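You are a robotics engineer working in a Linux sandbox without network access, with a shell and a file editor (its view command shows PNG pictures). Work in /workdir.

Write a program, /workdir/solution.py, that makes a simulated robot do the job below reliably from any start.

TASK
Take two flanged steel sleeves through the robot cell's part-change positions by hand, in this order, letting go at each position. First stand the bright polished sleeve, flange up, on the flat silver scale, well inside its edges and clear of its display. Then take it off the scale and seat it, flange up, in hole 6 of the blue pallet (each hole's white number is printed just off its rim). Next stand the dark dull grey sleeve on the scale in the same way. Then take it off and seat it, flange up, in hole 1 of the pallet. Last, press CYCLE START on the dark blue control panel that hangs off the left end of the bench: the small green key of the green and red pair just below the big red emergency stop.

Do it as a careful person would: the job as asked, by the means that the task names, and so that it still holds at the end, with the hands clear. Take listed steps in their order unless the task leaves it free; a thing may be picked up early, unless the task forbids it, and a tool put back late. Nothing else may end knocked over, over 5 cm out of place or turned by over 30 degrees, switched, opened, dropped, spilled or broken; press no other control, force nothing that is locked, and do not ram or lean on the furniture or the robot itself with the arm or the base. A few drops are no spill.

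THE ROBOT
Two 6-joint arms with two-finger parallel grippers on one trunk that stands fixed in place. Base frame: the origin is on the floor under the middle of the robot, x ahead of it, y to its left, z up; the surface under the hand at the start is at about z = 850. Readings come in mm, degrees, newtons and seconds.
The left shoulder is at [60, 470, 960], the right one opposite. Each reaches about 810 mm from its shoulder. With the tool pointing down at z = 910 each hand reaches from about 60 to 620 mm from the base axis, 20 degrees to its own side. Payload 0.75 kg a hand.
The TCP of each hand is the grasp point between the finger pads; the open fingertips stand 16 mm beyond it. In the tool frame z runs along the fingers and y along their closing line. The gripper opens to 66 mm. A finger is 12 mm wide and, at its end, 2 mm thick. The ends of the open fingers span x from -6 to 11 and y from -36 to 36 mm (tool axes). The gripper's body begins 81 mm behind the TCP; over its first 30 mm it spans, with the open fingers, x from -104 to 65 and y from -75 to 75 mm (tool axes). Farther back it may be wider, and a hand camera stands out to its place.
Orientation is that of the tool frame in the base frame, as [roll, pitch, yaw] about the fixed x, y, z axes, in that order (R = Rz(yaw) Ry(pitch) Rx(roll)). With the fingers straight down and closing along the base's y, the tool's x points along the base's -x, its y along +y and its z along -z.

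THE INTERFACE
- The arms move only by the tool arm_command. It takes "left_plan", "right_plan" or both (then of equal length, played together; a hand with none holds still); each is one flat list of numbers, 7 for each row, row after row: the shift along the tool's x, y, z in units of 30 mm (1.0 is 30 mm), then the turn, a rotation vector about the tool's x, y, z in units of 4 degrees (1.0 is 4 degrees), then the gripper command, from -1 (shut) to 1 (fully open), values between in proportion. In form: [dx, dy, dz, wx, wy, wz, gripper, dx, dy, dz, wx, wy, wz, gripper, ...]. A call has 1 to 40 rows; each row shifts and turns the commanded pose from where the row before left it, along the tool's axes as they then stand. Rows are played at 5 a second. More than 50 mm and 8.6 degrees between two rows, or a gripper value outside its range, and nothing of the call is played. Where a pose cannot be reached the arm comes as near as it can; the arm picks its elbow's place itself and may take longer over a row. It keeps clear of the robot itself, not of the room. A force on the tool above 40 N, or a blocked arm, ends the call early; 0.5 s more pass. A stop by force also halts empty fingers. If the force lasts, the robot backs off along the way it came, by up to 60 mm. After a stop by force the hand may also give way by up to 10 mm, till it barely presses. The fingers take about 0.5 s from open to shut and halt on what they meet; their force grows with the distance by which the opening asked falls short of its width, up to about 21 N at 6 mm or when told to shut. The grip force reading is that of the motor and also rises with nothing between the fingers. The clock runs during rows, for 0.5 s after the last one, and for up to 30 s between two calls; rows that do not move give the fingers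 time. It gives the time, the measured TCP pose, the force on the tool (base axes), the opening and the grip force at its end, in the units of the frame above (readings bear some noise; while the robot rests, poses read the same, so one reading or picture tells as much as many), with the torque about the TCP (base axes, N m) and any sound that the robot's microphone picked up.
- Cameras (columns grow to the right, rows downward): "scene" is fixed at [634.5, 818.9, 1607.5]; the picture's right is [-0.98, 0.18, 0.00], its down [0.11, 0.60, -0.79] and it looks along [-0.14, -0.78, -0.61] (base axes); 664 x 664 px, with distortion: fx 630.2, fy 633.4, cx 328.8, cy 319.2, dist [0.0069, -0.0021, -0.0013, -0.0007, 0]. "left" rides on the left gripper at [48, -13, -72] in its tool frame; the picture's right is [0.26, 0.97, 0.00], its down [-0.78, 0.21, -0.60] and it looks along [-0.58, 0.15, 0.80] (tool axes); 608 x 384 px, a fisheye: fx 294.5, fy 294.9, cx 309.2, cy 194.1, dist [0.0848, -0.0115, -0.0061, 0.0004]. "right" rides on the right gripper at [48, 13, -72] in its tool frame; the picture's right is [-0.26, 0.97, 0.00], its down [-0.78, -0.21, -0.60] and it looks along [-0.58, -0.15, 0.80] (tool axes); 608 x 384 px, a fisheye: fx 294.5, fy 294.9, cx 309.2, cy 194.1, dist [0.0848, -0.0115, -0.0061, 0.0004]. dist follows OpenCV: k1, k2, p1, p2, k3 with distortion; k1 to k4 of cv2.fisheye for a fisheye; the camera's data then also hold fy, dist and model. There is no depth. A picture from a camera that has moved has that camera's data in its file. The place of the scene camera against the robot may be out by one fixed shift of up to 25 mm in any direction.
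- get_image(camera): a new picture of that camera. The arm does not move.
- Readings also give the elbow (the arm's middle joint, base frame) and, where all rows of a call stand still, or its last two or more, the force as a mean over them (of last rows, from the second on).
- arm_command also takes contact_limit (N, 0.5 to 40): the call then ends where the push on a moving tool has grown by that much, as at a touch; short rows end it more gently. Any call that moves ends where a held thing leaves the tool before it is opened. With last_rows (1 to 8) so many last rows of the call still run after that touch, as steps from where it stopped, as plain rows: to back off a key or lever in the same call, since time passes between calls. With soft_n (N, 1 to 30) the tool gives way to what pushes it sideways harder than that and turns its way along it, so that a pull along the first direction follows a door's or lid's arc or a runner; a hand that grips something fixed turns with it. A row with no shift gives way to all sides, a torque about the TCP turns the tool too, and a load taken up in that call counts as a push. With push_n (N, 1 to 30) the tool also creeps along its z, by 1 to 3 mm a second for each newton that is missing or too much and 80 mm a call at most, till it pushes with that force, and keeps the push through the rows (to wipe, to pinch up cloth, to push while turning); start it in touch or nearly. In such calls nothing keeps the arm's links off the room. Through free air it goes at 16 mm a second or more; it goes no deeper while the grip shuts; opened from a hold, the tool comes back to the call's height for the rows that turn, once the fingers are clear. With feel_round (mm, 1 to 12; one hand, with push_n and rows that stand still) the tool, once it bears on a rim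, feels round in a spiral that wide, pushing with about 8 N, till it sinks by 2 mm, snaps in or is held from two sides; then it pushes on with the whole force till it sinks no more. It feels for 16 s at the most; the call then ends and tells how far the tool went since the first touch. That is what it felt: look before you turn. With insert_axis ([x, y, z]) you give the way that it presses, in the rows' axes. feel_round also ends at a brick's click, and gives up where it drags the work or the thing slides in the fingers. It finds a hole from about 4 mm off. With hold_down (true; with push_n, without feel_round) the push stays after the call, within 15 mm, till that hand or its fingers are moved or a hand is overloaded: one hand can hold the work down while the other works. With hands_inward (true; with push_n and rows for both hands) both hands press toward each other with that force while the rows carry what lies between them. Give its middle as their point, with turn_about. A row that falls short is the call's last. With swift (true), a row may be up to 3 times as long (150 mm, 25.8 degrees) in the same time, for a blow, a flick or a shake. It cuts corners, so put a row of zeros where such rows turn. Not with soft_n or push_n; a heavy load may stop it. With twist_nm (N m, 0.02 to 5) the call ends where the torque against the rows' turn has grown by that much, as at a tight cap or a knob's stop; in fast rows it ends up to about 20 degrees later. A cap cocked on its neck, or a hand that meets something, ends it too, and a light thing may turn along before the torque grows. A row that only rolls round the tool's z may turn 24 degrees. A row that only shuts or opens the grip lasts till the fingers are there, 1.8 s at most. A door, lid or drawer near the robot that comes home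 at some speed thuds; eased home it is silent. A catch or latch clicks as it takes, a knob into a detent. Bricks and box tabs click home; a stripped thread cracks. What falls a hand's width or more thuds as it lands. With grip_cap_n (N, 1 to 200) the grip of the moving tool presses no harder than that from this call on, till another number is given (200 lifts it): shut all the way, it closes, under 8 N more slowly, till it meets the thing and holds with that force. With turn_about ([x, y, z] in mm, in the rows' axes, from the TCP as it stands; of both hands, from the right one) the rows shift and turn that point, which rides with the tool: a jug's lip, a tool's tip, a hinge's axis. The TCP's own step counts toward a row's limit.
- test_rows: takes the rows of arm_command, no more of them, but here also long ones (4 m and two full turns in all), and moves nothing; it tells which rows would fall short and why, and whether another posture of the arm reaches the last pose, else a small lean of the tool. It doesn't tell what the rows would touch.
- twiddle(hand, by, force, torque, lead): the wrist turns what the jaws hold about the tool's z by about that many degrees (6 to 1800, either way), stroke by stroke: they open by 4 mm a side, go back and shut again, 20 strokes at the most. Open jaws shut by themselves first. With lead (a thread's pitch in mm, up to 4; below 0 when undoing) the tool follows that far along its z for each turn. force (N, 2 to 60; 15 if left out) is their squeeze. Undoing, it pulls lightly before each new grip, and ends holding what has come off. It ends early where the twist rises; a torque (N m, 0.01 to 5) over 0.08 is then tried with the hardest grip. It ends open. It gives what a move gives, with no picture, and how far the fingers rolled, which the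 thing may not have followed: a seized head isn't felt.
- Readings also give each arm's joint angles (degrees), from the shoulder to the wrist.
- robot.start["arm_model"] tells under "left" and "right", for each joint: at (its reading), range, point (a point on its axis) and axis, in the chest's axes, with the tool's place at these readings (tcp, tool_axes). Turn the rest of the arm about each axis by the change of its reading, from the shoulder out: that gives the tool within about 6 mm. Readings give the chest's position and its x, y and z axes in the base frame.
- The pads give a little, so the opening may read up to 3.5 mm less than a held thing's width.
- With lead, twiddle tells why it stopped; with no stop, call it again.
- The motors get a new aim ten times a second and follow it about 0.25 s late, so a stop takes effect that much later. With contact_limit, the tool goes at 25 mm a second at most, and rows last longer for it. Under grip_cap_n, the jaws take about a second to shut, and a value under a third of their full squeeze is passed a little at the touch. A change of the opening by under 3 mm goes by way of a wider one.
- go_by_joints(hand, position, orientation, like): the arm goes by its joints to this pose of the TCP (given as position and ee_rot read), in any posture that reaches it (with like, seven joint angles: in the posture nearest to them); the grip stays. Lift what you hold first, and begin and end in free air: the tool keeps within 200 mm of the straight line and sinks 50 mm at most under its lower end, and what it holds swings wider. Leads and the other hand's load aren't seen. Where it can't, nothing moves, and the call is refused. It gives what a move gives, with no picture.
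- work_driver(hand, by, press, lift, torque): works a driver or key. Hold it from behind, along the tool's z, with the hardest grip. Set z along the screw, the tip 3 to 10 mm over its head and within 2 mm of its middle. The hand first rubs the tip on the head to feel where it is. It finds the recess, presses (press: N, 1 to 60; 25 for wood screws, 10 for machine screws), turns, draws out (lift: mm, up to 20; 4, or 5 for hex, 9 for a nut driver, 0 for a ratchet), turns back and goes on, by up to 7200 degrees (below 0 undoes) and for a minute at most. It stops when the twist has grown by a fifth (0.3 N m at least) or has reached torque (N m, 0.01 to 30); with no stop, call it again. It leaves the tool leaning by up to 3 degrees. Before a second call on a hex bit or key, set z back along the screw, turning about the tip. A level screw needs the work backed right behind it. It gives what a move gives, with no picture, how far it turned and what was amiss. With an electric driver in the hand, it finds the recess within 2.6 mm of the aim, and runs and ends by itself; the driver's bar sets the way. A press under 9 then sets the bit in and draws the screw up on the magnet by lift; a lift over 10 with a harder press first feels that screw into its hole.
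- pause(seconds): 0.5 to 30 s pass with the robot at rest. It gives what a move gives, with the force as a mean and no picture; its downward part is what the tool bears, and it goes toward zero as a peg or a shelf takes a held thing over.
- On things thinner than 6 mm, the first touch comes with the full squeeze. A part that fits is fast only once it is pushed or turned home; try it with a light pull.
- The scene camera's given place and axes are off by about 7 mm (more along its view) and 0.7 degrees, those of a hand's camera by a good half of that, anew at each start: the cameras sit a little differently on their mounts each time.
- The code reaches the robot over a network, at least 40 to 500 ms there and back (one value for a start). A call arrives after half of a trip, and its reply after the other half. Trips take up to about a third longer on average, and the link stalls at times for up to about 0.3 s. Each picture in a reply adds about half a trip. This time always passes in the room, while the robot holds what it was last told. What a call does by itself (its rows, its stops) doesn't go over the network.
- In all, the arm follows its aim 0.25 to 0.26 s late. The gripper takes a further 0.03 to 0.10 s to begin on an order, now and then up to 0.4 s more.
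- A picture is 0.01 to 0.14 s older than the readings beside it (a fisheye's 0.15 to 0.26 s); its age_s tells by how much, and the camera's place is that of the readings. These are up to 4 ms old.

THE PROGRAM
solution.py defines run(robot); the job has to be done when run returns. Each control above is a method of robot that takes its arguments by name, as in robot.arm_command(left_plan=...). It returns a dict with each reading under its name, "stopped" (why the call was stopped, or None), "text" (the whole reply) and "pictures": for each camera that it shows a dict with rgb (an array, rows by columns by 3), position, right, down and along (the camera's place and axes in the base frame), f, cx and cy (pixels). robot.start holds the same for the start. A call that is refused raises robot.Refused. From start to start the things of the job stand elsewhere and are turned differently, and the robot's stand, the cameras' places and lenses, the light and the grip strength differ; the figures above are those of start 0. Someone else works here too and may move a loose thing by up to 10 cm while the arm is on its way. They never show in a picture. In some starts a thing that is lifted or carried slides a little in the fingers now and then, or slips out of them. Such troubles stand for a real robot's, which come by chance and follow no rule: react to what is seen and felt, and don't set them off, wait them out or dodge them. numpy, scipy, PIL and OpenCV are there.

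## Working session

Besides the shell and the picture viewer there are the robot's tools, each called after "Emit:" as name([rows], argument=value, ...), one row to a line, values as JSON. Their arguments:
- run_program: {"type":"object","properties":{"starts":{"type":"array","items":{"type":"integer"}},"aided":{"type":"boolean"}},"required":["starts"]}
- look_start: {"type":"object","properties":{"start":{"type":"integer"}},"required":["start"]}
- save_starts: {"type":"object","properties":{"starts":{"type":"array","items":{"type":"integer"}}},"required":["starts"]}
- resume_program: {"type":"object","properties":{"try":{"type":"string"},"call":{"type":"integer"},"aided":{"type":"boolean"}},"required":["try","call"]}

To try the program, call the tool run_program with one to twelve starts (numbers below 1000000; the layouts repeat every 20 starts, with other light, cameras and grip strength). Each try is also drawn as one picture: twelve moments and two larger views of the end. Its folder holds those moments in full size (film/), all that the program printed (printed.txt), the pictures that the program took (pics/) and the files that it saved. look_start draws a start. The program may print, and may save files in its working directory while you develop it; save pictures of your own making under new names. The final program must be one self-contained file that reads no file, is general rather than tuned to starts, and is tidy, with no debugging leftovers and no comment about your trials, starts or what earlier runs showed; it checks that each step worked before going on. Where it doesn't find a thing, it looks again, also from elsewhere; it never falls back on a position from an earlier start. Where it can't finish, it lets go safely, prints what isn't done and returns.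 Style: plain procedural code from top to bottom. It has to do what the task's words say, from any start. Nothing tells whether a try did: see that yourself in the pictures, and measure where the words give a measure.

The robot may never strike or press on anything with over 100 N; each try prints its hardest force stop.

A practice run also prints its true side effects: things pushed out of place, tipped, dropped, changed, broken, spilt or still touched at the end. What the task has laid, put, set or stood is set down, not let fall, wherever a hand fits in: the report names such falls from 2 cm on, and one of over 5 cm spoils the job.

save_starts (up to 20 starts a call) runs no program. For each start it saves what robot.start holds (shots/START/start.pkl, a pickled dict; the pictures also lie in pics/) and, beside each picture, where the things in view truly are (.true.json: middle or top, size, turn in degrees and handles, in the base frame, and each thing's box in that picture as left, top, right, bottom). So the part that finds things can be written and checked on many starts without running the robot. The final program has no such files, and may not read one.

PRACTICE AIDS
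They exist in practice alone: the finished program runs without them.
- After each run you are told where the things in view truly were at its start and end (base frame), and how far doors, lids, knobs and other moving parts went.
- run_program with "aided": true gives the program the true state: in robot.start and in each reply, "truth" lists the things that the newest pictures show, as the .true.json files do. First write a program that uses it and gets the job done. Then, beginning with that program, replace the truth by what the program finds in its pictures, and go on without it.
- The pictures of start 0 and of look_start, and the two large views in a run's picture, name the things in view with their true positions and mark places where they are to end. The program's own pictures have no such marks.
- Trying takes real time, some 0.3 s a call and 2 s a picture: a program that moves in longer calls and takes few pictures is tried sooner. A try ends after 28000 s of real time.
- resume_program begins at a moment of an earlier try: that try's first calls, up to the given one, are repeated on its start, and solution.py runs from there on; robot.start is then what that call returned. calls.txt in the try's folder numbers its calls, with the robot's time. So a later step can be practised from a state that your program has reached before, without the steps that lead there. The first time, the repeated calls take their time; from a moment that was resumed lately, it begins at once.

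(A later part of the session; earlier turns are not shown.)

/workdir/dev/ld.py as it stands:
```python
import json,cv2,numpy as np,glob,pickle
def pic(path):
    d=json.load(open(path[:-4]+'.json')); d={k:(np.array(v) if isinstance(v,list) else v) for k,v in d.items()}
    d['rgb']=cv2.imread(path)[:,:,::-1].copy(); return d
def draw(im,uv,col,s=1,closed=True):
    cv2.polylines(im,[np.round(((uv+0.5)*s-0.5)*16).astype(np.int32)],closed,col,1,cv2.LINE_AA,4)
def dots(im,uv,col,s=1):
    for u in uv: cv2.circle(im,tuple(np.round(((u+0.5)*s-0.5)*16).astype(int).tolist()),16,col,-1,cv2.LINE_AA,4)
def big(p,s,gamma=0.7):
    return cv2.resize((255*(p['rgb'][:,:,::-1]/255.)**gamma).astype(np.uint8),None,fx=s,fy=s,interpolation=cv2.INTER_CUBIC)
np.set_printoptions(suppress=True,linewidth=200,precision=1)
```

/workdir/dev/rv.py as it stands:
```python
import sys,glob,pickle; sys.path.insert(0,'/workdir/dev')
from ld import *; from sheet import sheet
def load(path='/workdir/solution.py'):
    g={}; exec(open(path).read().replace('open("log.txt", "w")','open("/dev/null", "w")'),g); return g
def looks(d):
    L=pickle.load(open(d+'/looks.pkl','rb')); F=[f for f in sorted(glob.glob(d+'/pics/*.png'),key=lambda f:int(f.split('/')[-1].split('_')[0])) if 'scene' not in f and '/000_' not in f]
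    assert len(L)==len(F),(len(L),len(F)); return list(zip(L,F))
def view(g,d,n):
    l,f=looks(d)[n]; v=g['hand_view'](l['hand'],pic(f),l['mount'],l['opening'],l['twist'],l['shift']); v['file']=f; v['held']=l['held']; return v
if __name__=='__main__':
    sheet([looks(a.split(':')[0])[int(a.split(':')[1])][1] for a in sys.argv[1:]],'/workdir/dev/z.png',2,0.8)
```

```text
truly, at the end (base frame, mm): polished sleeve middle [301.0, 15.0, 889.0], turned -99.0 degrees; bench scale pan top [368.0, -138.0, 868.0], turned -90.0 degrees; pallet nest 6 top [300.0, 14.0, 858.0], turned -90.0 degrees; dull sleeve middle [381.0, 169.0, 889.0], turned -154.0 degrees; pallet nest 1 top [380.0, 170.0, 858.0], turned -90.0 degrees; cycle start key middle [780.0, 374.0, 1118.0], slid to -0.0 (shut 0.0, open 2.0); path clear button middle [540.0, -488.0, 916.0], slid to -0.0 (shut 0.0, open 4.0); path selector middle [555.0, -435.0, 919.0], turned to 40.0 degrees (shut 0.0, open 120.0); fixture key middle [487.0, -240.0, 941.0], turned -90.0 degrees; touch pad five middle [535.0, -340.0, 911.0], slid to -0.0 (shut 0.0, open 5.0); plain spare fixture key middle [471.0, -240.0, 909.0], turned to 0.0 degrees (shut 0.0, open 80.0); bench scale tare button middle [264.0, -193.0, 869.0], slid to -0.0 (shut 0.0, open 2.0); touch pad six middle [655.0, -360.0, 991.0], slid to -0.0 (shut 0.0, open 5.0); touch pad three middle [585.0, -240.0, 961.0], slid to -0.0 (shut 0.0, open 5.0); bench scale middle [350.0, -138.0, 859.0], turned -90.0 degrees
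truly, parts that move: cycle start key slides from 0 (shut) to 2 (open) mm: -0 at the start, -0 to 1.6 on the way, -0 at the end; path clear button slides from 0 (shut) to 4 (open) mm: -0 at the start, -0 to -0 on the way, -0 at the end; path selector turns from 0 (shut) to 120 (open) degrees: 40 at the start, 40 to 40 on the way, 40 at the end; touch pad five slides from 0 (shut) to 5 (open) mm: -0 at the start, -0 to -0 on the way, -0 at the end; fixture key ring turns from 0 (shut) to 360 (open) degrees: 0 at the start, 0 to 0 on the way, 0 at the end; fixture key switch turns from 0 (shut) to 90 (open) degrees: -0 at the start, -0 to -0 on the way, -0 at the end; plain spare fixture key turns from 0 (shut) to 80 (open) degrees: 0 at the start, 0 to 0 on the way, 0 at the end; bench scale tare button slides from 0 (shut) to 2 (open) mm: -0 at the start, -0 to -0 on the way, -0 at the end

start 313: the program ran to its end; ended at 1513 s after 796 calls; force stops 0; side effects: none; picture: runs/043_start313/film.png
truly, at the start (base frame, mm): polished sleeve middle [451.0, 168.0, 881.0], turned -34.0 degrees; bench scale pan top [368.0, -149.0, 868.0], turned -90.0 degrees; pallet nest 6 top [300.0, 3.0, 858.0], turned -90.0 degrees; dull sleeve middle [504.0, 81.0, 881.0], turned -107.0 degrees; pallet nest 1 top [380.0, 159.0, 858.0], turned -90.0 degrees; cycle start key middle [780.0, 374.0, 1118.0], slid to -0.0 (shut 0.0, open 2.0); path clear button middle [540.0, -488.0, 916.0], slid to -0.0 (shut 0.0, open 4.0); path selector middle [555.0, -435.0, 919.0], turned to 40.0 degrees (shut 0.0, open 120.0); fixture key middle [487.0, -240.0, 941.0], turned -90.0 degrees; touch pad five middle [535.0, -340.0, 911.0], slid to -0.0 (shut 0.0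, open 5.0); fixture key ring middle [471.0, -240.0, 930.0], turned to 0.0 degrees (shut 0.0, open 360.0); fixture key switch middle [501.0, -240.0, 941.0], turned to -0.0 degrees (shut 0.0, open 90.0); plain spare fixture key middle [471.0, -240.0, 909.0], turned to 0.0 degrees (shut 0.0, open 80.0); bench scale tare button middle [264.0, -204.0, 869.0], slid to -0.0 (shut 0.0, open 2.0); parts pallet middle [340.0, 81.0, 865.0], turned -90.0 degrees; touch pad six middle [655.0, -360.0, 991.0], slid to -0.0 (shut 0.0, open 5.0)
truly, at the end (base frame, mm): polished sleeve middle [299.0, 3.0, 889.0], turned -47.0 degrees; bench scale pan top [368.0, -149.0, 868.0], turned -90.0 degrees; pallet nest 6 top [300.0, 3.0, 858.0], turned -90.0 degrees; dull sleeve middle [387.0, -45.0, 896.0], turned -117.0 degrees; pallet nest 1 top [380.0, 159.0, 858.0], turned -90.0 degrees; cycle start key middle [780.0, 374.0, 1118.0], slid to -0.0 (shut 0.0, open 2.0); path clear button middle [540.0, -488.0, 916.0], slid to -0.0 (shut 0.0, open 4.0); path selector middle [555.0, -435.0, 919.0], turned to 40.0 degrees (shut 0.0, open 120.0); fixture key middle [487.0, -240.0, 941.0], turned -90.0 degrees; touch pad five middle [535.0, -340.0, 911.0], slid to -0.0 (shut 0.0, open 5.0); plain spare fixture key middle [471.0, -240.0, 909.0], turned to 0.0 degrees (shut 0.0, open 80.0); bench scale tare button middle [264.0, -204.0, 869.0], slid to -0.0 (shut 0.0, open 2.0); touch pad six middle [655.0, -360.0, 991.0], slid to -0.0 (shut 0.0, open 5.0); touch pad three middle [585.0, -240.0, 961.0], slid to -0.0 (shut 0.0, open 5.0); bench scale middle [350.0, -149.0, 859.0], turned -90.0 degrees
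truly, parts that move: cycle start key slides from 0 (shut) to 2 (open) mm: -0 at the start, -0 to -0 on the way, -0 at the end; path clear button slides from 0 (shut) to 4 (open) mm: -0 at the start, -0 to -0 on the way, -0 at the end; path selector turns from 0 (shut) to 120 (open) degrees: 40 at the start, 40 to 40 on the way, 40 at the end; touch pad five slides from 0 (shut) to 5 (open) mm: -0 at the start, -0 to -0 on the way, -0 at the end; fixture key ring turns from 0 (shut) to 360 (open) degrees: 0 at the start, 0 to 0 on the way, 0 at the end; fixture key switch turns from 0 (shut) to 90 (open) degrees: -0 at the start, -0 to -0 on the way, -0 at the end; plain spare fixture key turns from 0 (shut) to 80 (open) degrees: 0 at the start, 0 to 0 on the way, 0 at the end; bench scale tare button slides from 0 (shut) to 2 (open) mm: -0 at the start, -0 to -0 on the way, -0 at the end
Stopped, because a sleeve was found neither standing nor lying where a hand can pick it up. Not done: stand the dull sleeve on the scale; seat the dull sleeve in hole 1; check both seats; press CYCLE START.

start 266: the program ran to its end; ended at 704 s after 371 calls; force stops 1, the hardest at 40 N; side effects: none; picture: runs/043_start266/film.png
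truly, at the start (base frame, mm): polished sleeve middle [504.0, 175.0, 881.0], turned -140.0 degrees; bench scale pan top [418.0, -133.0, 868.0], turned -90.0 degrees; pallet nest 6 top [350.0, 19.0, 858.0], turned -90.0 degrees; dull sleeve middle [640.0, 67.0, 881.0], turned -180.0 degrees; pallet nest 1 top [430.0, 175.0, 858.0], turned -90.0 degrees; cycle start key middle [830.0, 374.0, 1118.0], slid to -0.0 (shut 0.0, open 2.0); path clear button middle [590.0, -488.0, 916.0], slid to -0.0 (shut 0.0, open 4.0); path selector middle [605.0, -435.0, 919.0], turned to 40.0 degrees (shut 0.0, open 120.0); fixture key middle [537.0, -240.0, 941.0], turned -90.0 degrees; fixture key ring middle [521.0, -240.0, 930.0], turned to 0.0 degrees (shut 0.0, open 360.0); touch pad five middle [585.0, -340.0, 911.0], slid to -0.0 (shut 0.0, open 5.0); fixture key switch middle [551.0, -240.0, 941.0], turned to -0.0 degrees (shut 0.0, open 90.0); bench scale tare button middle [314.0, -188.0, 869.0], slid to -0.0 (shut 0.0, open 2.0); plain spare fixture key middle [521.0, -240.0, 909.0], turned to 0.0 degrees (shut 0.0, open 80.0); parts pallet middle [390.0, 97.0, 865.0], turned -90.0 degrees
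truly, at the end (base frame, mm): polished sleeve middle [350.0, 21.0, 889.0], turned -161.0 degrees; bench scale pan top [418.0, -133.0, 868.0], turned -90.0 degrees; pallet nest 6 top [350.0, 19.0, 858.0], turned -90.0 degrees; dull sleeve middle [429.0, 174.0, 889.0], turned 164.0 degrees; pallet nest 1 top [430.0, 175.0, 858.0], turned -90.0 degrees; cycle start key middle [830.0, 374.0, 1118.0], slid to -0.0 (shut 0.0, open 2.0); path clear button middle [590.0, -488.0, 916.0], slid to -0.0 (shut 0.0, open 4.0); path selector middle [605.0, -435.0, 919.0], turned to 40.0 degrees (shut 0.0, open 120.0); fixture key middle [537.0, -240.0, 941.0], turned -90.0 degrees; fixture key ring middle [521.0, -240.0, 930.0], turned to 0.0 degrees (shut 0.0, open 360.0); touch pad five middle [585.0, -340.0, 911.0], slid to -0.0 (shut 0.0, open 5.0); fixture key switch middle [551.0, -240.0, 941.0], turned to -0.0 degrees (shut 0.0, open 90.0); plain spare fixture key middle [521.0, -240.0, 909.0], turned to 0.0 degrees (shut 0.0, open 80.0); bench scale tare button middle [314.0, -188.0, 869.0], slid to -0.0 (shut 0.0, open 2.0)
truly, parts that move: cycle start key slides from 0 (shut) to 2 (open) mm: -0 at the start, -0 to 1.6 on the way, -0 at the end; path clear button slides from 0 (shut) to 4 (open) mm: -0 at the start, -0 to -0 on the way, -0 at the end; path selector turns from 0 (shut) to 120 (open) degrees: 40 at the start, 40 to 40 on the way, 40 at the end; fixture key ring turns from 0 (shut) to 360 (open) degrees: 0 at the start, 0 to 0 on the way, 0 at the end; touch pad five slides from 0 (shut) to 5 (open) mm: -0 at the start, -0 to -0 on the way, -0 at the end; fixture key switch turns from 0 (shut) to 90 (open) degrees: -0 at the start, -0 to -0 on the way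, -0 at the end; bench scale tare button slides from 0 (shut) to 2 (open) mm: -0 at the start, -0 to -0 on the way, -0 at the end; plain spare fixture key turns from 0 (shut) to 80 (open) degrees: 0 at the start, 0 to 0 on the way, 0 at the end

start 327: the program ran to its end; ended at 1292 s after 664 calls; force stops 1, the hardest at 40 N; side effects: none; picture: runs/043_start327/film.png
truly, at the start (base frame, mm): polished sleeve middle [510.0, 114.0, 881.0], turned -44.0 degrees; bench scale pan top [418.0, -209.0, 868.0], turned -90.0 degrees; pallet nest 6 top [350.0, -57.0, 858.0], turned -90.0 degrees; dull sleeve middle [606.0, 79.0, 881.0], turned -146.0 degrees; pallet nest 1 top [430.0, 99.0, 858.0], turned -90.0 degrees; cycle start key middle [830.0, 324.0, 1118.0], slid to -0.0 (shut 0.0, open 2.0); bench scale tare button middle [314.0, -264.0, 869.0], slid to -0.0 (shut 0.0, open 2.0); fixture key middle [537.0, -290.0, 941.0], turned -90.0 degrees; fixture key switch middle [551.0, -290.0, 941.0], turned to -0.0 degrees (shut 0.0, open 90.0); plain spare fixture key middle [521.0, -290.0, 909.0], turned to 0.0 degrees (shut 0.0, open 80.0); path clear button middle [590.0, -538.0, 916.0], slid to -0.0 (shut 0.0, open 4.0); touch pad five middle [585.0, -390.0, 911.0], slid to -0.0 (shut 0.0, open 5.0); path selector middle [605.0, -485.0, 919.0], turned to 40.0 degrees (shut 0.0, open 120.0); bench scale middle [400.0, -209.0, 859.0], turned -90.0 degrees; touch pad three middle [635.0, -290.0, 961.0], slid to -0.0 (shut 0.0, open 5.0); touch pad six middle [705.0, -410.0, 991.0], slid to -0.0 (shut 0.0, open 5.0)
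truly, at the end (base frame, mm): polished sleeve middle [351.0, -56.0, 889.0], turned -59.0 degrees; bench scale pan top [418.0, -209.0, 868.0], turned -90.0 degrees; pallet nest 6 top [350.0, -57.0, 858.0], turned -90.0 degrees; dull sleeve middle [432.0, 98.0, 889.0], turned -161.0 degrees; pallet nest 1 top [430.0, 99.0, 858.0], turned -90.0 degrees; cycle start key middle [830.0, 324.0, 1118.0], slid to -0.0 (shut 0.0, open 2.0); bench scale tare button middle [314.0, -264.0, 869.0], slid to -0.0 (shut 0.0, open 2.0); fixture key middle [537.0, -290.0, 941.0], turned -90.0 degrees; fixture key switch middle [551.0, -290.0, 941.0], turned to -0.0 degrees (shut 0.0, open 90.0); plain spare fixture key middle [521.0, -290.0, 909.0], turned to 0.0 degrees (shut 0.0, open 80.0); path clear button middle [590.0, -538.0, 916.0], slid to -0.0 (shut 0.0, open 4.0); touch pad five middle [585.0, -390.0, 911.0], slid to -0.0 (shut 0.0, open 5.0); path selector middle [605.0, -485.0, 919.0], turned to 40.0 degrees (shut 0.0, open 120.0); bench scale middle [400.0, -209.0, 859.0], turned -90.0 degrees; touch pad three middle [635.0, -290.0, 961.0], slid to -0.0 (shut 0.0, open 5.0); touch pad six middle [705.0, -410.0, 991.0], slid to -0.0 (shut 0.0, open 5.0)
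truly, parts that move: cycle start key slides from 0 (shut) to 2 (open) mm: -0 at the start, -0 to 1.6 on the way, -0 at the end; bench scale tare button slides from 0 (shut) to 2 (open) mm: -0 at the start, -0 to -0 on the way, -0 at the end; fixture key switch turns from 0 (shut) to 90 (open) degrees: -0 at the start, -0 to -0 on the way, -0 at the end; plain spare fixture key turns from 0 (shut) to 80 (open) degrees: 0 at the start, 0 to 0 on the way, 0 at the end; path clear button slides from 0 (shut) to 4 (open) mm: -0 at the start, -0 to -0 on the way, -0 at the end; touch pad five slides from 0 (shut) to 5 (open) mm: -0 at the start, -0 to -0 on the way, -0 at the end; path selector turns from 0 (shut) to 120 (open) degrees: 40 at the start, 40 to 40 on the way, 40 at the end; touch pad three slides from 0 (shut) to 5 (open) mm: -0 at the start, -0 to -0 on the way, -0 at the end

start 280: the program ran to its end; ended at 752 s after 417 calls; force stops 2, the hardest at 41 N; side effects: none; picture: runs/043_start280/film.png
truly, at the start (base frame, mm): polished sleeve middle [483.0, 124.0, 881.0], turned -126.0 degrees; bench scale pan top [379.0, -190.0, 868.0], turned -90.0 degrees; pallet nest 6 top [311.0, -38.0, 858.0], turned -90.0 degrees; dull sleeve middle [627.0, 99.0, 881.0], turned -159.0 degrees; pallet nest 1 top [391.0, 118.0, 858.0], turned -90.0 degrees; cycle start key middle [830.0, 374.0, 1118.0], slid to -0.0 (shut 0.0, open 2.0); bench scale tare button middle [275.0, -245.0, 869.0], slid to -0.0 (shut 0.0, open 2.0); path clear button middle [590.0, -488.0, 916.0], slid to -0.0 (shut 0.0, open 4.0); path selector middle [605.0, -435.0, 919.0], turned to 40.0 degrees (shut 0.0, open 120.0); fixture key middle [537.0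, -240.0, 941.0], turned -90.0 degrees; touch pad five middle [585.0, -340.0, 911.0], slid to -0.0 (shut 0.0, open 5.0); plain spare fixture key middle [521.0, -240.0, 909.0], turned to 0.0 degrees (shut 0.0, open 80.0); bench scale middle [361.0, -190.0, 859.0], turned -90.0 degrees
truly, at the end (base frame, mm): polished sleeve middle [310.0, -38.0, 889.0], turned -143.0 degrees; bench scale pan top [379.0, -190.0, 868.0], turned -90.0 degrees; pallet nest 6 top [311.0, -38.0, 858.0], turned -90.0 degrees; dull sleeve middle [393.0, 116.0, 889.0], turned -174.0 degrees; pallet nest 1 top [391.0, 118.0, 858.0], turned -90.0 degrees; cycle start key middle [830.0, 374.0, 1118.0], slid to -0.0 (shut 0.0, open 2.0); bench scale tare button middle [275.0, -245.0, 869.0], slid to -0.0 (shut 0.0, open 2.0); path clear button middle [590.0, -488.0, 916.0], slid to -0.0 (shut 0.0, open 4.0); path selector middle [605.0, -435.0, 919.0], turned to 40.0 degrees (shut 0.0, open 120.0); fixture key middle [537.0, -240.0, 941.0], turned -90.0 degrees; touch pad five middle [585.0, -340.0, 911.0], slid to -0.0 (shut 0.0, open 5.0); plain spare fixture key middle [521.0, -240.0, 909.0], turned to 0.0 degrees (shut 0.0, open 80.0); bench scale middle [361.0, -190.0, 859.0], turned -90.0 degrees
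truly, parts that move: cycle start key slides from 0 (shut) to 2 (open) mm: -0 at the start, -0 to 1.7 on the way, -0 at the end; bench scale tare button slides from 0 (shut) to 2 (open) mm: -0 at the start, -0 to -0 on the way, -0 at the end; path clear button slides from 0 (shut) to 4 (open) mm: -0 at the start, -0 to -0 on the way, -0 at the end; path selector turns from 0 (shut) to 120 (open) degrees: 40 at the start, 40 to 40 on the way, 40 at the end; touch pad five slides from 0 (shut) to 5 (open) mm: -0 at the start, -0 to -0 on the way, -0 at the end; plain spare fixture key turns from 0 (shut) to 80 (open) degrees: 0 at the start, 0 to 0 on the way, 0 at the end; touch pad one slides from 0 (shut) to 5 (open) mm: -0 at the start, -0 to -0 on the way, -0 at the end; touch pad three slides from 0 (shut) to 5 (open) mm: -0 at the start, -0 to -0 on the way, -0 at the end

start 358: the program ran to its end; ended at 562 s after 362 calls; force stops 0; side effects: none; picture: runs/043_start358/film.png
truly, at the start (base frame, mm): polished sleeve middle [450.0, 140.0, 881.0], turned 29.0 degrees; bench scale pan top [368.0, -179.0, 868.0], turned -90.0 degrees; pallet nest 6 top [300.0, -27.0, 858.0], turned -90.0 degrees; dull sleeve middle [645.0, 39.0, 881.0], turned -143.0 degrees; pallet nest 1 top [380.0, 129.0, 858.0], turned -90.0 degrees; cycle start key middle [780.0, 424.0, 1118.0], slid to -0.0 (shut 0.0, open 2.0); path clear button middle [540.0, -438.0, 916.0], slid to -0.0 (shut 0.0, open 4.0); path selector middle [555.0, -385.0, 919.0], turned to 40.0 degrees (shut 0.0, open 120.0); bench scale tare button middle [264.0, -234.0, 869.0], slid to -0.0 (shut 0.0, open 2.0); touch pad five middle [535.0, -290.0, 911.0], slid to -0.0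 (shut 0.0, open 5.0); fixture key middle [487.0, -190.0, 941.0], turned -90.0 degrees; plain spare fixture key middle [471.0, -190.0, 909.0], turned to 0.0 degrees (shut 0.0, open 80.0); bench scale middle [350.0, -179.0, 859.0], turned -90.0 degrees; touch pad six middle [655.0, -310.0, 991.0], slid to -0.0 (shut 0.0, open 5.0); touch pad three middle [585.0, -190.0, 961.0], slid to -0.0 (shut 0.0, open 5.0); control emergency stop middle [745.0, 421.0, 1192.0], slid to 0.0 (shut 0.0, open 6.0)
truly, at the end (base frame, mm): polished sleeve middle [301.0, -26.0, 889.0], turned 17.0 degrees; bench scale pan top [368.0, -179.0, 868.0], turned -90.0 degrees; pallet nest 6 top [300.0, -27.0, 858.0], turned -90.0 degrees; dull sleeve middle [381.0, 129.0, 889.0], turned -158.0 degrees; pallet nest 1 top [380.0, 129.0, 858.0], turned -90.0 degrees; cycle start key middle [780.0, 424.0, 1118.0], slid to -0.0 (shut 0.0, open 2.0); path clear button middle [540.0, -438.0, 916.0], slid to -0.0 (shut 0.0, open 4.0); path selector middle [555.0, -385.0, 919.0], turned to 40.0 degrees (shut 0.0, open 120.0); bench scale tare button middle [264.0, -234.0, 869.0], slid to -0.0 (shut 0.0, open 2.0); touch pad five middle [535.0, -290.0, 911.0], slid to -0.0 (shut 0.0, open 5.0); fixture key middle [487.0, -190.0, 941.0], turned -90.0 degrees; plain spare fixture key middle [471.0, -190.0, 909.0], turned to 0.0 degrees (shut 0.0, open 80.0); bench scale middle [350.0, -179.0, 859.0], turned -90.0 degrees; touch pad six middle [655.0, -310.0, 991.0], slid to -0.0 (shut 0.0, open 5.0); touch pad three middle [585.0, -190.0, 961.0], slid to -0.0 (shut 0.0, open 5.0); control emergency stop middle [745.0, 421.0, 1192.0], slid to 0.0 (shut 0.0, open 6.0)
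truly, parts that move: cycle start key slides from 0 (shut) to 2 (open) mm: -0 at the start, -0 to 1.6 on the way, -0 at the end; path clear button slides from 0 (shut) to 4 (open) mm: -0 at the start, -0 to -0 on the way, -0 at the end; path selector turns from 0 (shut) to 120 (open) degrees: 40 at the start, 40 to 40 on the way, 40 at the end; bench scale tare button slides from 0 (shut) to 2 (open) mm: -0 at the start, -0 to -0 on the way, -0 at the end; touch pad five slides from 0 (shut) to 5 (open) mm: -0 at the start, -0 to -0 on the way, -0 at the end; plain spare fixture key turns from 0 (shut) to 80 (open) degrees: 0 at the start, 0 to 0 on the way, 0 at the end; touch pad six slides from 0 (shut) to 5 (open) mm: -0 at the start, -0 to -0 on the way, -0 at the end; touch pad three slides from 0 (shut) to 5 (open) mm: -0 at the start, -0 to -0 on the way, -0 at the end

start 331: the program ran to its end; ended at 566 s after 416 calls; force stops 1, the hardest at 40 N; side effects: none; picture: runs/043_start331/film.png
truly, at the start (base frame, mm): polished sleeve middle [498.0, 125.0, 881.0], turned -80.0 degrees; bench scale pan top [418.0, -175.0, 868.0], turned -90.0 degrees; pallet nest 6 top [350.0, -23.0, 858.0], turned -90.0 degrees; dull sleeve middle [633.0, 108.0, 881.0], turned 80.0 degrees; pallet nest 1 top [430.0, 133.0, 858.0], turned -90.0 degrees; cycle start key middle [830.0, 324.0, 1118.0], slid to -0.0 (shut 0.0, open 2.0); fixture key middle [537.0, -290.0, 941.0], turned -90.0 degrees; bench scale tare button middle [314.0, -230.0, 869.0], slid to -0.0 (shut 0.0, open 2.0); plain spare fixture key middle [521.0, -290.0, 909.0], turned to 0.0 degrees (shut 0.0, open 80.0); path clear button middle [590.0, -538.0, 916.0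], slid to -0.0 (shut 0.0, open 4.0); touch pad five middle [585.0, -390.0, 911.0], slid to -0.0 (shut 0.0, open 5.0); path selector middle [605.0, -485.0, 919.0], turned to 40.0 degrees (shut 0.0, open 120.0); touch pad three middle [635.0, -290.0, 961.0], slid to -0.0 (shut 0.0, open 5.0); bench scale middle [400.0, -175.0, 859.0], turned -90.0 degrees; touch pad six middle [705.0, -410.0, 991.0], slid to -0.0 (shut 0.0, open 5.0)
truly, at the end (base frame, mm): polished sleeve middle [351.0, -20.0, 889.0], turned -98.0 degrees; bench scale pan top [418.0, -175.0, 868.0], turned -90.0 degrees; pallet nest 6 top [350.0, -23.0, 858.0], turned -90.0 degrees; dull sleeve middle [430.0, 130.0, 889.0], turned 73.0 degrees; pallet nest 1 top [430.0, 133.0, 858.0], turned -90.0 degrees; cycle start key middle [830.0, 324.0, 1118.0], slid to -0.0 (shut 0.0, open 2.0); fixture key middle [537.0, -290.0, 941.0], turned -90.0 degrees; bench scale tare button middle [314.0, -230.0, 869.0], slid to -0.0 (shut 0.0, open 2.0); plain spare fixture key middle [521.0, -290.0, 909.0], turned to 0.0 degrees (shut 0.0, open 80.0); path clear button middle [590.0, -538.0, 916.0], slid to -0.0 (shut 0.0, open 4.0); touch pad five middle [585.0, -390.0, 911.0], slid to -0.0 (shut 0.0, open 5.0); path selector middle [605.0, -485.0, 919.0], turned to 40.0 degrees (shut 0.0, open 120.0); touch pad three middle [635.0, -290.0, 961.0], slid to -0.0 (shut 0.0, open 5.0); bench scale middle [400.0, -175.0, 859.0], turned -90.0 degrees; touch pad six middle [705.0, -410.0, 991.0], slid to -0.0 (shut 0.0, open 5.0)
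truly, parts that move: cycle start key slides from 0 (shut) to 2 (open) mm: -0 at the start, -0 to 1.6 on the way, -0 at the end; bench scale tare button slides from 0 (shut) to 2 (open) mm: -0 at the start, -0 to -0 on the way, -0 at the end; plain spare fixture key turns from 0 (shut) to 80 (open) degrees: 0 at the start, 0 to 0 on the way, 0 at the end; path clear button slides from 0 (shut) to 4 (open) mm: -0 at the start, -0 to -0 on the way, -0 at the end; touch pad five slides from 0 (shut) to 5 (open) mm: -0 at the start, -0 to -0 on the way, -0 at the end; path selector turns from 0 (shut) to 120 (open) degrees: 40 at the start, 40 to 40 on the way, 40 at the end; touch pad three slides from 0 (shut) to 5 (open) mm: -0 at the start, -0 to -0 on the way, -0 at the end; touch pad six slides from 0 (shut) to 5 (open) mm: -0 at the start, -0 to -0 on the way, -0 at the end

start 261: the program ran to its end; ended at 548 s after 373 calls; force stops 0; side effects: none; picture: runs/043_start261/film.png
truly, at the start (base frame, mm): polished sleeve middle [450.0, 53.0, 881.0], turned 16.0 degrees; bench scale pan top [368.0, -176.0, 868.0], turned -90.0 degrees; pallet nest 6 top [300.0, -24.0, 858.0], turned -90.0 degrees; dull sleeve middle [626.0, 37.0, 881.0], turned -142.0 degrees; pallet nest 1 top [380.0, 132.0, 858.0], turned -90.0 degrees; cycle start key middle [780.0, 424.0, 1118.0], slid to -0.0 (shut 0.0, open 2.0); path clear button middle [540.0, -438.0, 916.0], slid to -0.0 (shut 0.0, open 4.0); path selector middle [555.0, -385.0, 919.0], turned to 40.0 degrees (shut 0.0, open 120.0); bench scale tare button middle [264.0, -231.0, 869.0], slid to -0.0 (shut 0.0, open 2.0); touch pad five middle [535.0, -290.0, 911.0], slid to -0.0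 (shut 0.0, open 5.0); fixture key middle [487.0, -190.0, 941.0], turned -90.0 degrees; plain spare fixture key middle [471.0, -190.0, 909.0], turned to 0.0 degrees (shut 0.0, open 80.0); bench scale middle [350.0, -176.0, 859.0], turned -90.0 degrees; touch pad six middle [655.0, -310.0, 991.0], slid to -0.0 (shut 0.0, open 5.0); touch pad three middle [585.0, -190.0, 961.0], slid to -0.0 (shut 0.0, open 5.0); control emergency stop middle [745.0, 421.0, 1192.0], slid to 0.0 (shut 0.0, open 6.0)
truly, at the end (base frame, mm): polished sleeve middle [300.0, -23.0, 889.0], turned 11.0 degrees; bench scale pan top [368.0, -176.0, 868.0], turned -90.0 degrees; pallet nest 6 top [300.0, -24.0, 858.0], turned -90.0 degrees; dull sleeve middle [382.0, 131.0, 889.0], turned -150.0 degrees; cycle start key middle [780.0, 424.0, 1118.0], slid to -0.0 (shut 0.0, open 2.0); path clear button middle [540.0, -438.0, 916.0], slid to -0.0 (shut 0.0, open 4.0); path selector middle [555.0, -385.0, 919.0], turned to 40.0 degrees (shut 0.0, open 120.0); bench scale tare button middle [264.0, -231.0, 869.0], slid to -0.0 (shut 0.0, open 2.0); touch pad five middle [535.0, -290.0, 911.0], slid to -0.0 (shut 0.0, open 5.0); fixture key middle [487.0, -190.0, 941.0], turned -90.0 degrees; plain spare fixture key middle [471.0, -190.0, 909.0], turned to 0.0 degrees (shut 0.0, open 80.0); bench scale middle [350.0, -176.0, 859.0], turned -90.0 degrees; touch pad six middle [655.0, -310.0, 991.0], slid to -0.0 (shut 0.0, open 5.0); control emergency stop middle [745.0, 421.0, 1192.0], slid to 0.0 (shut 0.0, open 6.0); touch pad three middle [585.0, -190.0, 961.0], slid to -0.0 (shut 0.0, open 5.0)
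truly, parts that move: cycle start key slides from 0 (shut) to 2 (open) mm: -0 at the start, -0 to 1.6 on the way, -0 at the end; path clear button slides from 0 (shut) to 4 (open) mm: -0 at the start, -0 to -0 on the way, -0 at the end; path selector turns from 0 (shut) to 120 (open) degrees: 40 at the start, 40 to 40 on the way, 40 at the end; bench scale tare button slides from 0 (shut) to 2 (open) mm: -0 at the start, -0 to -0 on the way, -0 at the end; touch pad five slides from 0 (shut) to 5 (open) mm: -0 at the start, -0 to -0 on the way, -0 at the end; plain spare fixture key turns from 0 (shut) to 80 (open) degrees: 0 at the start, 0 to 0 on the way, 0 at the end; touch pad six slides from 0 (shut) to 5 (open) mm: -0 at the start, -0 to -0 on the way, -0 at the end; touch pad three slides from 0 (shut) to 5 (open) mm: -0 at the start, -0 to -0 on the way, -0 at the end

start 354: the program ran to its end; ended at 533 s after 300 calls; force stops 0; side effects: none; picture: runs/043_start354/film.png
truly, at the start (base frame, mm): polished sleeve middle [380.0, 197.0, 889.0], turned -90.0 degrees; bench scale pan top [368.0, -111.0, 868.0], turned -90.0 degrees; pallet nest 6 top [300.0, 41.0, 858.0], turned -90.0 degrees; dull sleeve middle [561.0, 39.0, 881.0], turned 179.0 degrees; pallet nest 1 top [380.0, 197.0, 858.0], turned -90.0 degrees; cycle start key middle [780.0, 424.0, 1118.0], slid to -0.0 (shut 0.0, open 2.0); path clear button middle [540.0, -438.0, 916.0], slid to -0.0 (shut 0.0, open 4.0); path selector middle [555.0, -385.0, 919.0], turned to 40.0 degrees (shut 0.0, open 120.0); touch pad five middle [535.0, -290.0, 911.0], slid to -0.0 (shut 0.0, open 5.0); fixture key middle [487.0, -190.0, 941.0], turned -90.0 degrees; fixture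 key ring middle [471.0, -190.0, 930.0], turned to 0.0 degrees (shut 0.0, open 360.0); fixture key switch middle [501.0, -190.0, 941.0], turned to -0.0 degrees (shut 0.0, open 90.0); plain spare fixture key middle [471.0, -190.0, 909.0], turned to 0.0 degrees (shut 0.0, open 80.0); parts pallet middle [340.0, 119.0, 865.0], turned -90.0 degrees; bench scale tare button middle [264.0, -166.0, 869.0], slid to -0.0 (shut 0.0, open 2.0); touch pad six middle [655.0, -310.0, 991.0], slid to -0.0 (shut 0.0, open 5.0)
truly, at the end (base frame, mm): polished sleeve middle [301.0, 42.0, 889.0], turned -101.0 degrees; bench scale pan top [368.0, -111.0, 868.0], turned -90.0 degrees; pallet nest 6 top [300.0, 41.0, 858.0], turned -90.0 degrees; dull sleeve middle [381.0, 195.0, 889.0], turned 178.0 degrees; pallet nest 1 top [380.0, 197.0, 858.0], turned -90.0 degrees; cycle start key middle [780.0, 424.0, 1118.0], slid to -0.0 (shut 0.0, open 2.0); path clear button middle [540.0, -438.0, 916.0], slid to -0.0 (shut 0.0, open 4.0); path selector middle [555.0, -385.0, 919.0], turned to 40.0 degrees (shut 0.0, open 120.0); touch pad five middle [535.0, -290.0, 911.0], slid to -0.0 (shut 0.0, open 5.0); fixture key middle [487.0, -190.0, 941.0], turned -90.0 degrees; plain spare fixture key middle [471.0, -190.0, 909.0], turned to 0.0 degrees (shut 0.0, open 80.0); bench scale tare button middle [264.0, -166.0, 869.0], slid to -0.0 (shut 0.0, open 2.0); touch pad six middle [655.0, -310.0, 991.0], slid to -0.0 (shut 0.0, open 5.0); touch pad three middle [585.0, -190.0, 961.0], slid to -0.0 (shut 0.0, open 5.0); control emergency stop middle [745.0, 421.0, 1192.0], slid to 0.0 (shut 0.0, open 6.0)
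truly, parts that move: cycle start key slides from 0 (shut) to 2 (open) mm: -0 at the start, -0 to 1.6 on the way, -0 at the end; path clear button slides from 0 (shut) to 4 (open) mm: -0 at the start, -0 to -0 on the way, -0 at the end; path selector turns from 0 (shut) to 120 (open) degrees: 40 at the start, 40 to 40 on the way, 40 at the end; touch pad five slides from 0 (shut) to 5 (open) mm: -0 at the start, -0 to -0 on the way, -0 at the end; fixture key ring turns from 0 (shut) to 360 (open) degrees: 0 at the start, 0 to 0 on the way, 0 at the end; fixture key switch turns from 0 (shut) to 90 (open) degrees: -0 at the start, -0 to -0 on the way, -0 at the end; plain spare fixture key turns from 0 (shut) to 80 (open) degrees: 0 at the start, 0 to 0 on the way, 0 at the end; bench scale tare button slides from 0 (shut) to 2 (open) mm: -0 at the start, -0 to -0 on the way, -0 at the end
```

```bash
cd /workdir && cp dev/v8/solution.py solution.py; grep -n "PLAN\|NOW\|EVENT\|STOPPED\|SOUND\|PUT BACK\|   sleeve" runs/043_start313/log.txt | cut -c1-190 | head -60
```

```text
1:EVENT glared []
17:PLAN polished [449.6 166.2 912. ] bench -> left 15.00 [340.1  39.7 940.9] pallet None
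53:NOW polished True [340.9  36.5 941.1] pallet
54:PLAN polished [340.9  36.5 941.1] pallet -> right 27.00 [ 367.6 -149.2  931.7] scale None
88:NOW polished True [ 368.1 -145.5  930.5] scale
89:PLAN polished [ 368.1 -145.5  930.5] scale -> right 15.00 [300.2   0.6 918.9] 6 None
137:NOW polished True [299.6   0.8 918.2] 6
138:PLAN dull [503.2  78.6 910.3] bench -> left 30.00 [380.1  39.7 940.9] pallet None
175:NOW dull True [382.3  36.8 940.8] pallet
176:PLAN dull [382.3  36.8 940.8] pallet -> right 33.00 [ 367.6 -149.2  931.7] scale None
194:STOPPED stopped in row 16 (right hand): the held thing left the tool; the commanded pose is now th [ 371.2 -126.   991.6] [-10.  -10.1  -3.8]
197:NOW dull False [ 371.2 -126.   991.6] bench
219:   sleeve [444.  -63.7 901.4] [ 68.3  53.1 -87.1] sh 0.34 n 279 match 0.542
221:   sleeve [277.1 -53.1 880.1] [ 49.9  61.5 -65.5] sh 0.37 n 142 match 0.560
223:   sleeve [549.6 192.7 879. ] [-62.9  64.2  74.1] sh 0.53 n 280 match 0.677
225:   sleeve [418.7 158.8 902.8] [-0.4 75.9 -3. ] sh 0.54 n 235 match 0.769
227:   sleeve [370.3 -15.8 914.5] [-8.4 77.6 10.1] sh 0.36 n 181 match 0.616
229:   sleeve [430.1  -6.8 873.6] [-7.6 76.5  8.3] sh 0.29 n 264 match 0.637
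231:   sleeve [418.  157.7 904.6] [-1.8 53.  -3.9] sh 0.51 n 208 match 0.430
232:EVENT fallen ['left', 44, 0] 19.96 [418.  157.7 904.6] -0.15 53.03
234:   sleeve [428.1 155.2 890.6] [-0.1 59.9 -9.4] sh 0.22 n 324 match 0.380
257:   sleeve [431.2  83.  873.1] [-10.1  75.3  13.9] sh 0.38 n 188 match 0.646
259:   sleeve [272.7 -33.8 918.8] [ 54.   56.2 -74.5] sh 0.41 n 149 match 0.630
261:   sleeve [472.1 189.6 880.5] [-71.   60.5  80.4] sh 0.15 n 151 match 0.281
263:   sleeve [419.2 159.3 900.9] [-2.  77.7 -3.3] sh 0.63 n 231 match 0.842
265:   sleeve [368.7 -20.8 914.2] [-4.3 77.9  6.4] sh 0.40 n 178 match 0.634
267:   sleeve [430.   -6.6 872.4] [-8.4 77.5  9. ] sh 0.34 n 266 match 0.611
269:   sleeve [431.5 156.9 891.1] [-1.1 71.7 -1.1] sh 0.51 n 215 match 0.607
271:   sleeve [402.  172.8 896.4] [ 0.5 81.8 -5.9] sh 0.18 n 187 match 0.266
273:   sleeve [418.4 156.4 903.7] [-1.4 52.  -3.1] sh 0.50 n 208 match 0.511
274:EVENT fallen ['left', 44, 0] 51.86 [418.4 156.4 903.7] -0.16 52.03
276:   sleeve [426.3 160.8 908. ] [-5.9 54.6  5.5] sh 0.19 n 323 match 0.350
299:   sleeve [425.6 158.8 907.8] [-0.4 69.  -0.2] sh 0.51 n 217 match 0.654
301:   sleeve [277.2 -55.2 878.2] [ 47.4  59.  -65.8] sh 0.35 n 153 match 0.690
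303:   sleeve [472.4 189.7 880.5] [-70.9  60.2  80.6] sh 0.13 n 154 match 0.264
305:   sleeve [419.4 159.6 902.6] [-0.9 77.1 -2.6] sh 0.56 n 229 match 0.764
307:   sleeve [380.4 -40.7 882.5] [-2.7 77.2  2.9] sh 0.41 n 186 match 0.620
309:   sleeve [430.   -4.9 875. ] [-7.7 77.3  8.5] sh 0.31 n 262 match 0.541
311:   sleeve [427.  156.6 905. ] [-0.9 71.2 -0.9] sh 0.46 n 178 match 0.579
313:   sleeve [403.9 176.3 904.8] [-2.5 79.  -1.2] sh 0.19 n 191 match 0.348
315:   sleeve [409.1 177.  916.2] [-1.4 52.1 -2.1] sh 0.48 n 173 match 0.472
316:EVENT fallen ['left', 52, 0] 49.42 [409.1 177.  916.2] 0.42 52.11
318:   sleeve [421.6 157.9 904.5] [-2.7 56.2 -0.7] sh 0.18 n 321 match 0.348
340:   sleeve [424.4 159.  905.4] [-0.2 66.8  0.3] sh 0.51 n 216 match 0.592
342:   sleeve [269.2 -33.2 921.2] [ 54.1  54.  -79.5] sh 0.43 n 152 match 0.718
344:   sleeve [480.4 190.9 882.6] [-63.3  63.9  74.5] sh 0.51 n 179 match 0.592
346:   sleeve [417.7 170.7 904.4] [-1.3 79.1 -1.8] sh 0.72 n 220 match 0.823
348:   sleeve [396.5 176.4 902.2] [ 0.  83.  -2.8] sh 0.15 n 186 match 0.343
350:   sleeve [487.  209.7 890. ] [-64.6  68.9  68.3] sh 0.24 n 282 match 0.382
352:   sleeve [404.6 176.1 922.7] [-1.2 52.4 -2. ] sh 0.47 n 163 match 0.559
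353:EVENT fallen ['left', 36, 348] 65.91 [404.6 176.1 922.7] 0.19 52.39
355:   sleeve [387.1 169.5 912.6] [  4.9  53.2 -11.8] sh 0.21 n 301 match 0.301
377:   sleeve [423.1 160.2 909.2] [-0.3 65.7  0.3] sh 0.49 n 216 match 0.573
379:   sleeve [278.3 -51.  884.5] [ 45.8  59.8 -64. ] sh 0.34 n 150 match 0.625
381:   sleeve [480.7 192.  881.7] [-63.6  63.7  75.1] sh 0.43 n 161 match 0.564
383:   sleeve [419.2 170.7 902.7] [-0.7 77.3 -3. ] sh 0.64 n 222 match 0.748
385:   sleeve [379.6 -39.7 882.9] [-3.2 78.3  3.3] sh 0.43 n 185 match 0.650
387:   sleeve [430.4  -5.3 874.7] [-7.4 77.1  8.3] sh 0.37 n 264 match 0.578
389:   sleeve [430.7 156.9 894.7] [-0.9 71.3 -0.8] sh 0.50 n 208 match 0.610
391:   sleeve [402.7 184.7 906.4] [ 1.2 76.4 -6.2] sh 0.29 n 190 match 0.370
```

View /workdir/runs/043_start313/film.png

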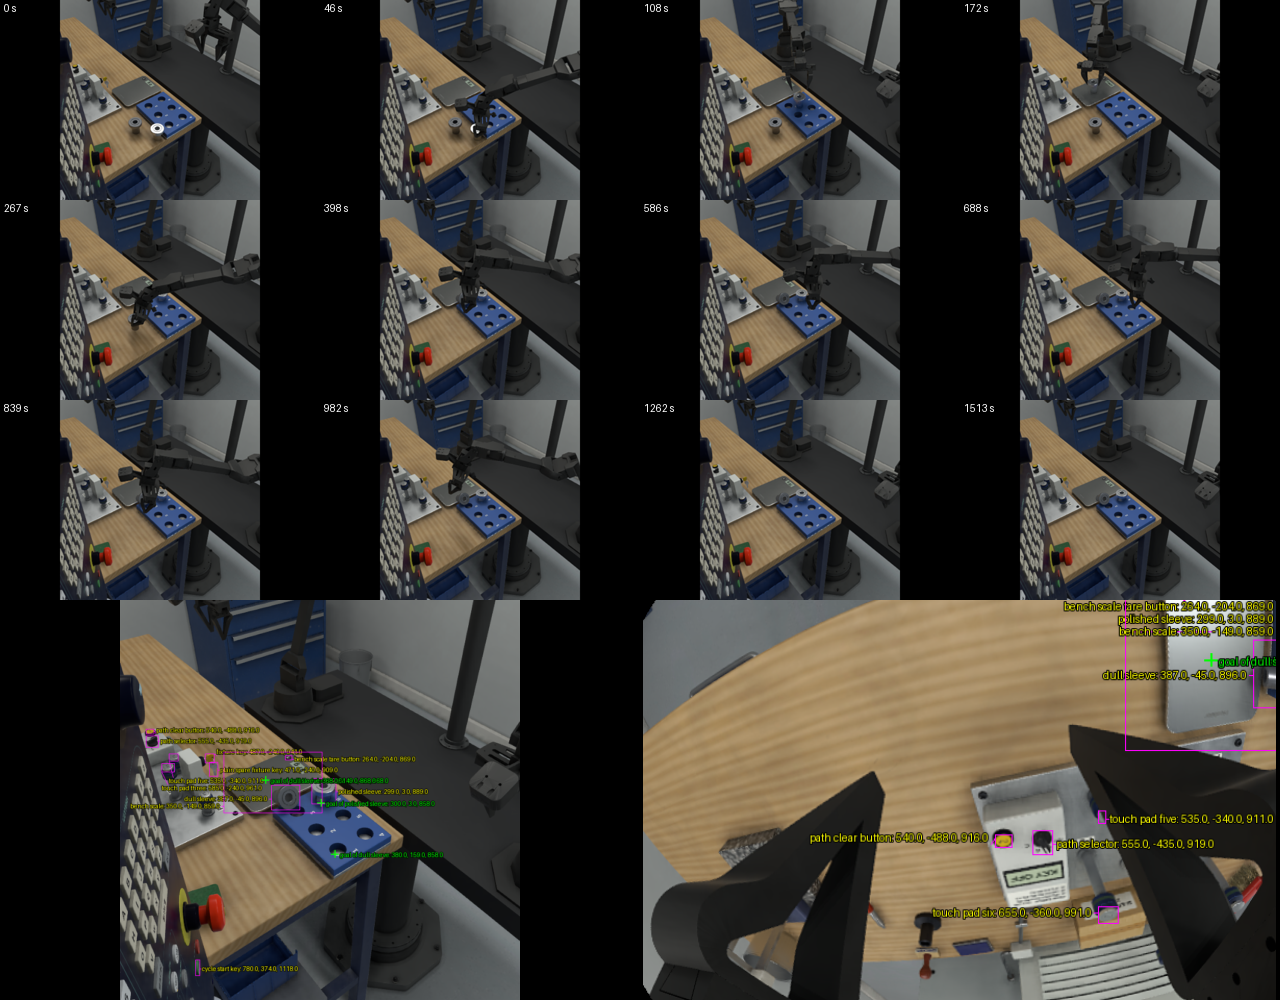

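```bash
cd /workdir && sed -n 216,234p runs/043_start313/log.txt | grep look | tr '\n' ' '; echo; for d in runs/03[45]_* ; do echo $d $(grep "   sleeve" $d/log.txt | sed 's/.*sh \([0-9.]*\) n \([0-9]*\) match \([-0-9.]*\)/\1,\3/' | head -16 | tr '\n' ' '); done | cut -c1-230; python3 - <<'EOF'
import json,glob
F=sorted(glob.glob('/workdir/runs/043_start313/pics/*.true.json'))
print(len(F))
EOF
python3 dev/rv.py $(sed -n 216,234p runs/043_start313/log.txt | grep look | sed 's/.*look \([0-9]*\).*/runs\/043_start313:\1/' | sed -n '1p;4p;5p;7p')
```

```text
  [look 33 right]   [look 34 left]   [look 35 left]   [look 36 left]   [look 37 left]   [look 38 left]   [look 39 left]   [look 40 left]   [look 41 left] 
runs/034_start208 0.79,1.470 0.67,1.277 0.56,0.904 0.48,0.868 0.52,0.678 0.59,1.037 0.52,0.951 0.61,0.989 0.47,0.976 0.71,1.021 0.36,0.785 0.54,0.882 0.50,0.936 0.59,0.985 0.48,0.993 0.68,1.037
runs/034_start213 0.78,1.476 0.58,1.214 0.76,0.899 0.68,0.970 0.68,1.011 0.74,1.335 0.55,1.178 0.69,0.991 0.57,0.969 0.50,0.792 0.27,0.460 0.34,0.572 0.55,0.642 0.50,0.582 0.18,0.313 0.55,0.666
runs/034_start221 0.81,1.360 0.73,1.355 0.72,1.331 0.76,1.373 0.76,1.353 0.73,1.213 0.62,1.283 0.65,1.257 0.63,1.068 0.66,0.927 0.22,0.456 0.40,0.629 0.31,0.598 0.45,0.579 0.48,0.562 0.40,0.687
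runs/034_start230 0.76,1.385 0.56,1.062 0.70,1.072 0.67,0.879 0.62,0.726
runs/035_start208 0.69,1.332 0.62,1.178 0.50,0.676 0.69,1.332 0.58,0.966 0.53,0.924 0.50,0.707 0.58,1.050 0.43,0.731 0.58,1.015 0.55,0.908 0.55,1.019 0.46,0.739 0.53,0.907 0.57,1.053 0.41,0.639
runs/035_start213 0.77,1.293 0.73,0.954 0.66,0.992 0.60,0.878 0.63,0.856
runs/035_start221 0.74,1.229 0.68,1.142 0.71,1.182 0.73,1.195 0.68,1.169
runs/035_start234 0.60,0.862 0.60,0.704 0.56,1.186 0.30,0.537 0.23,0.443 0.51,0.552 0.34,0.641 0.35,0.729 0.23,0.302 0.48,0.567 0.21,0.363 0.40,0.574 0.43,0.652 0.67,1.335 0.34,0.575 0.23,0.444
0
```

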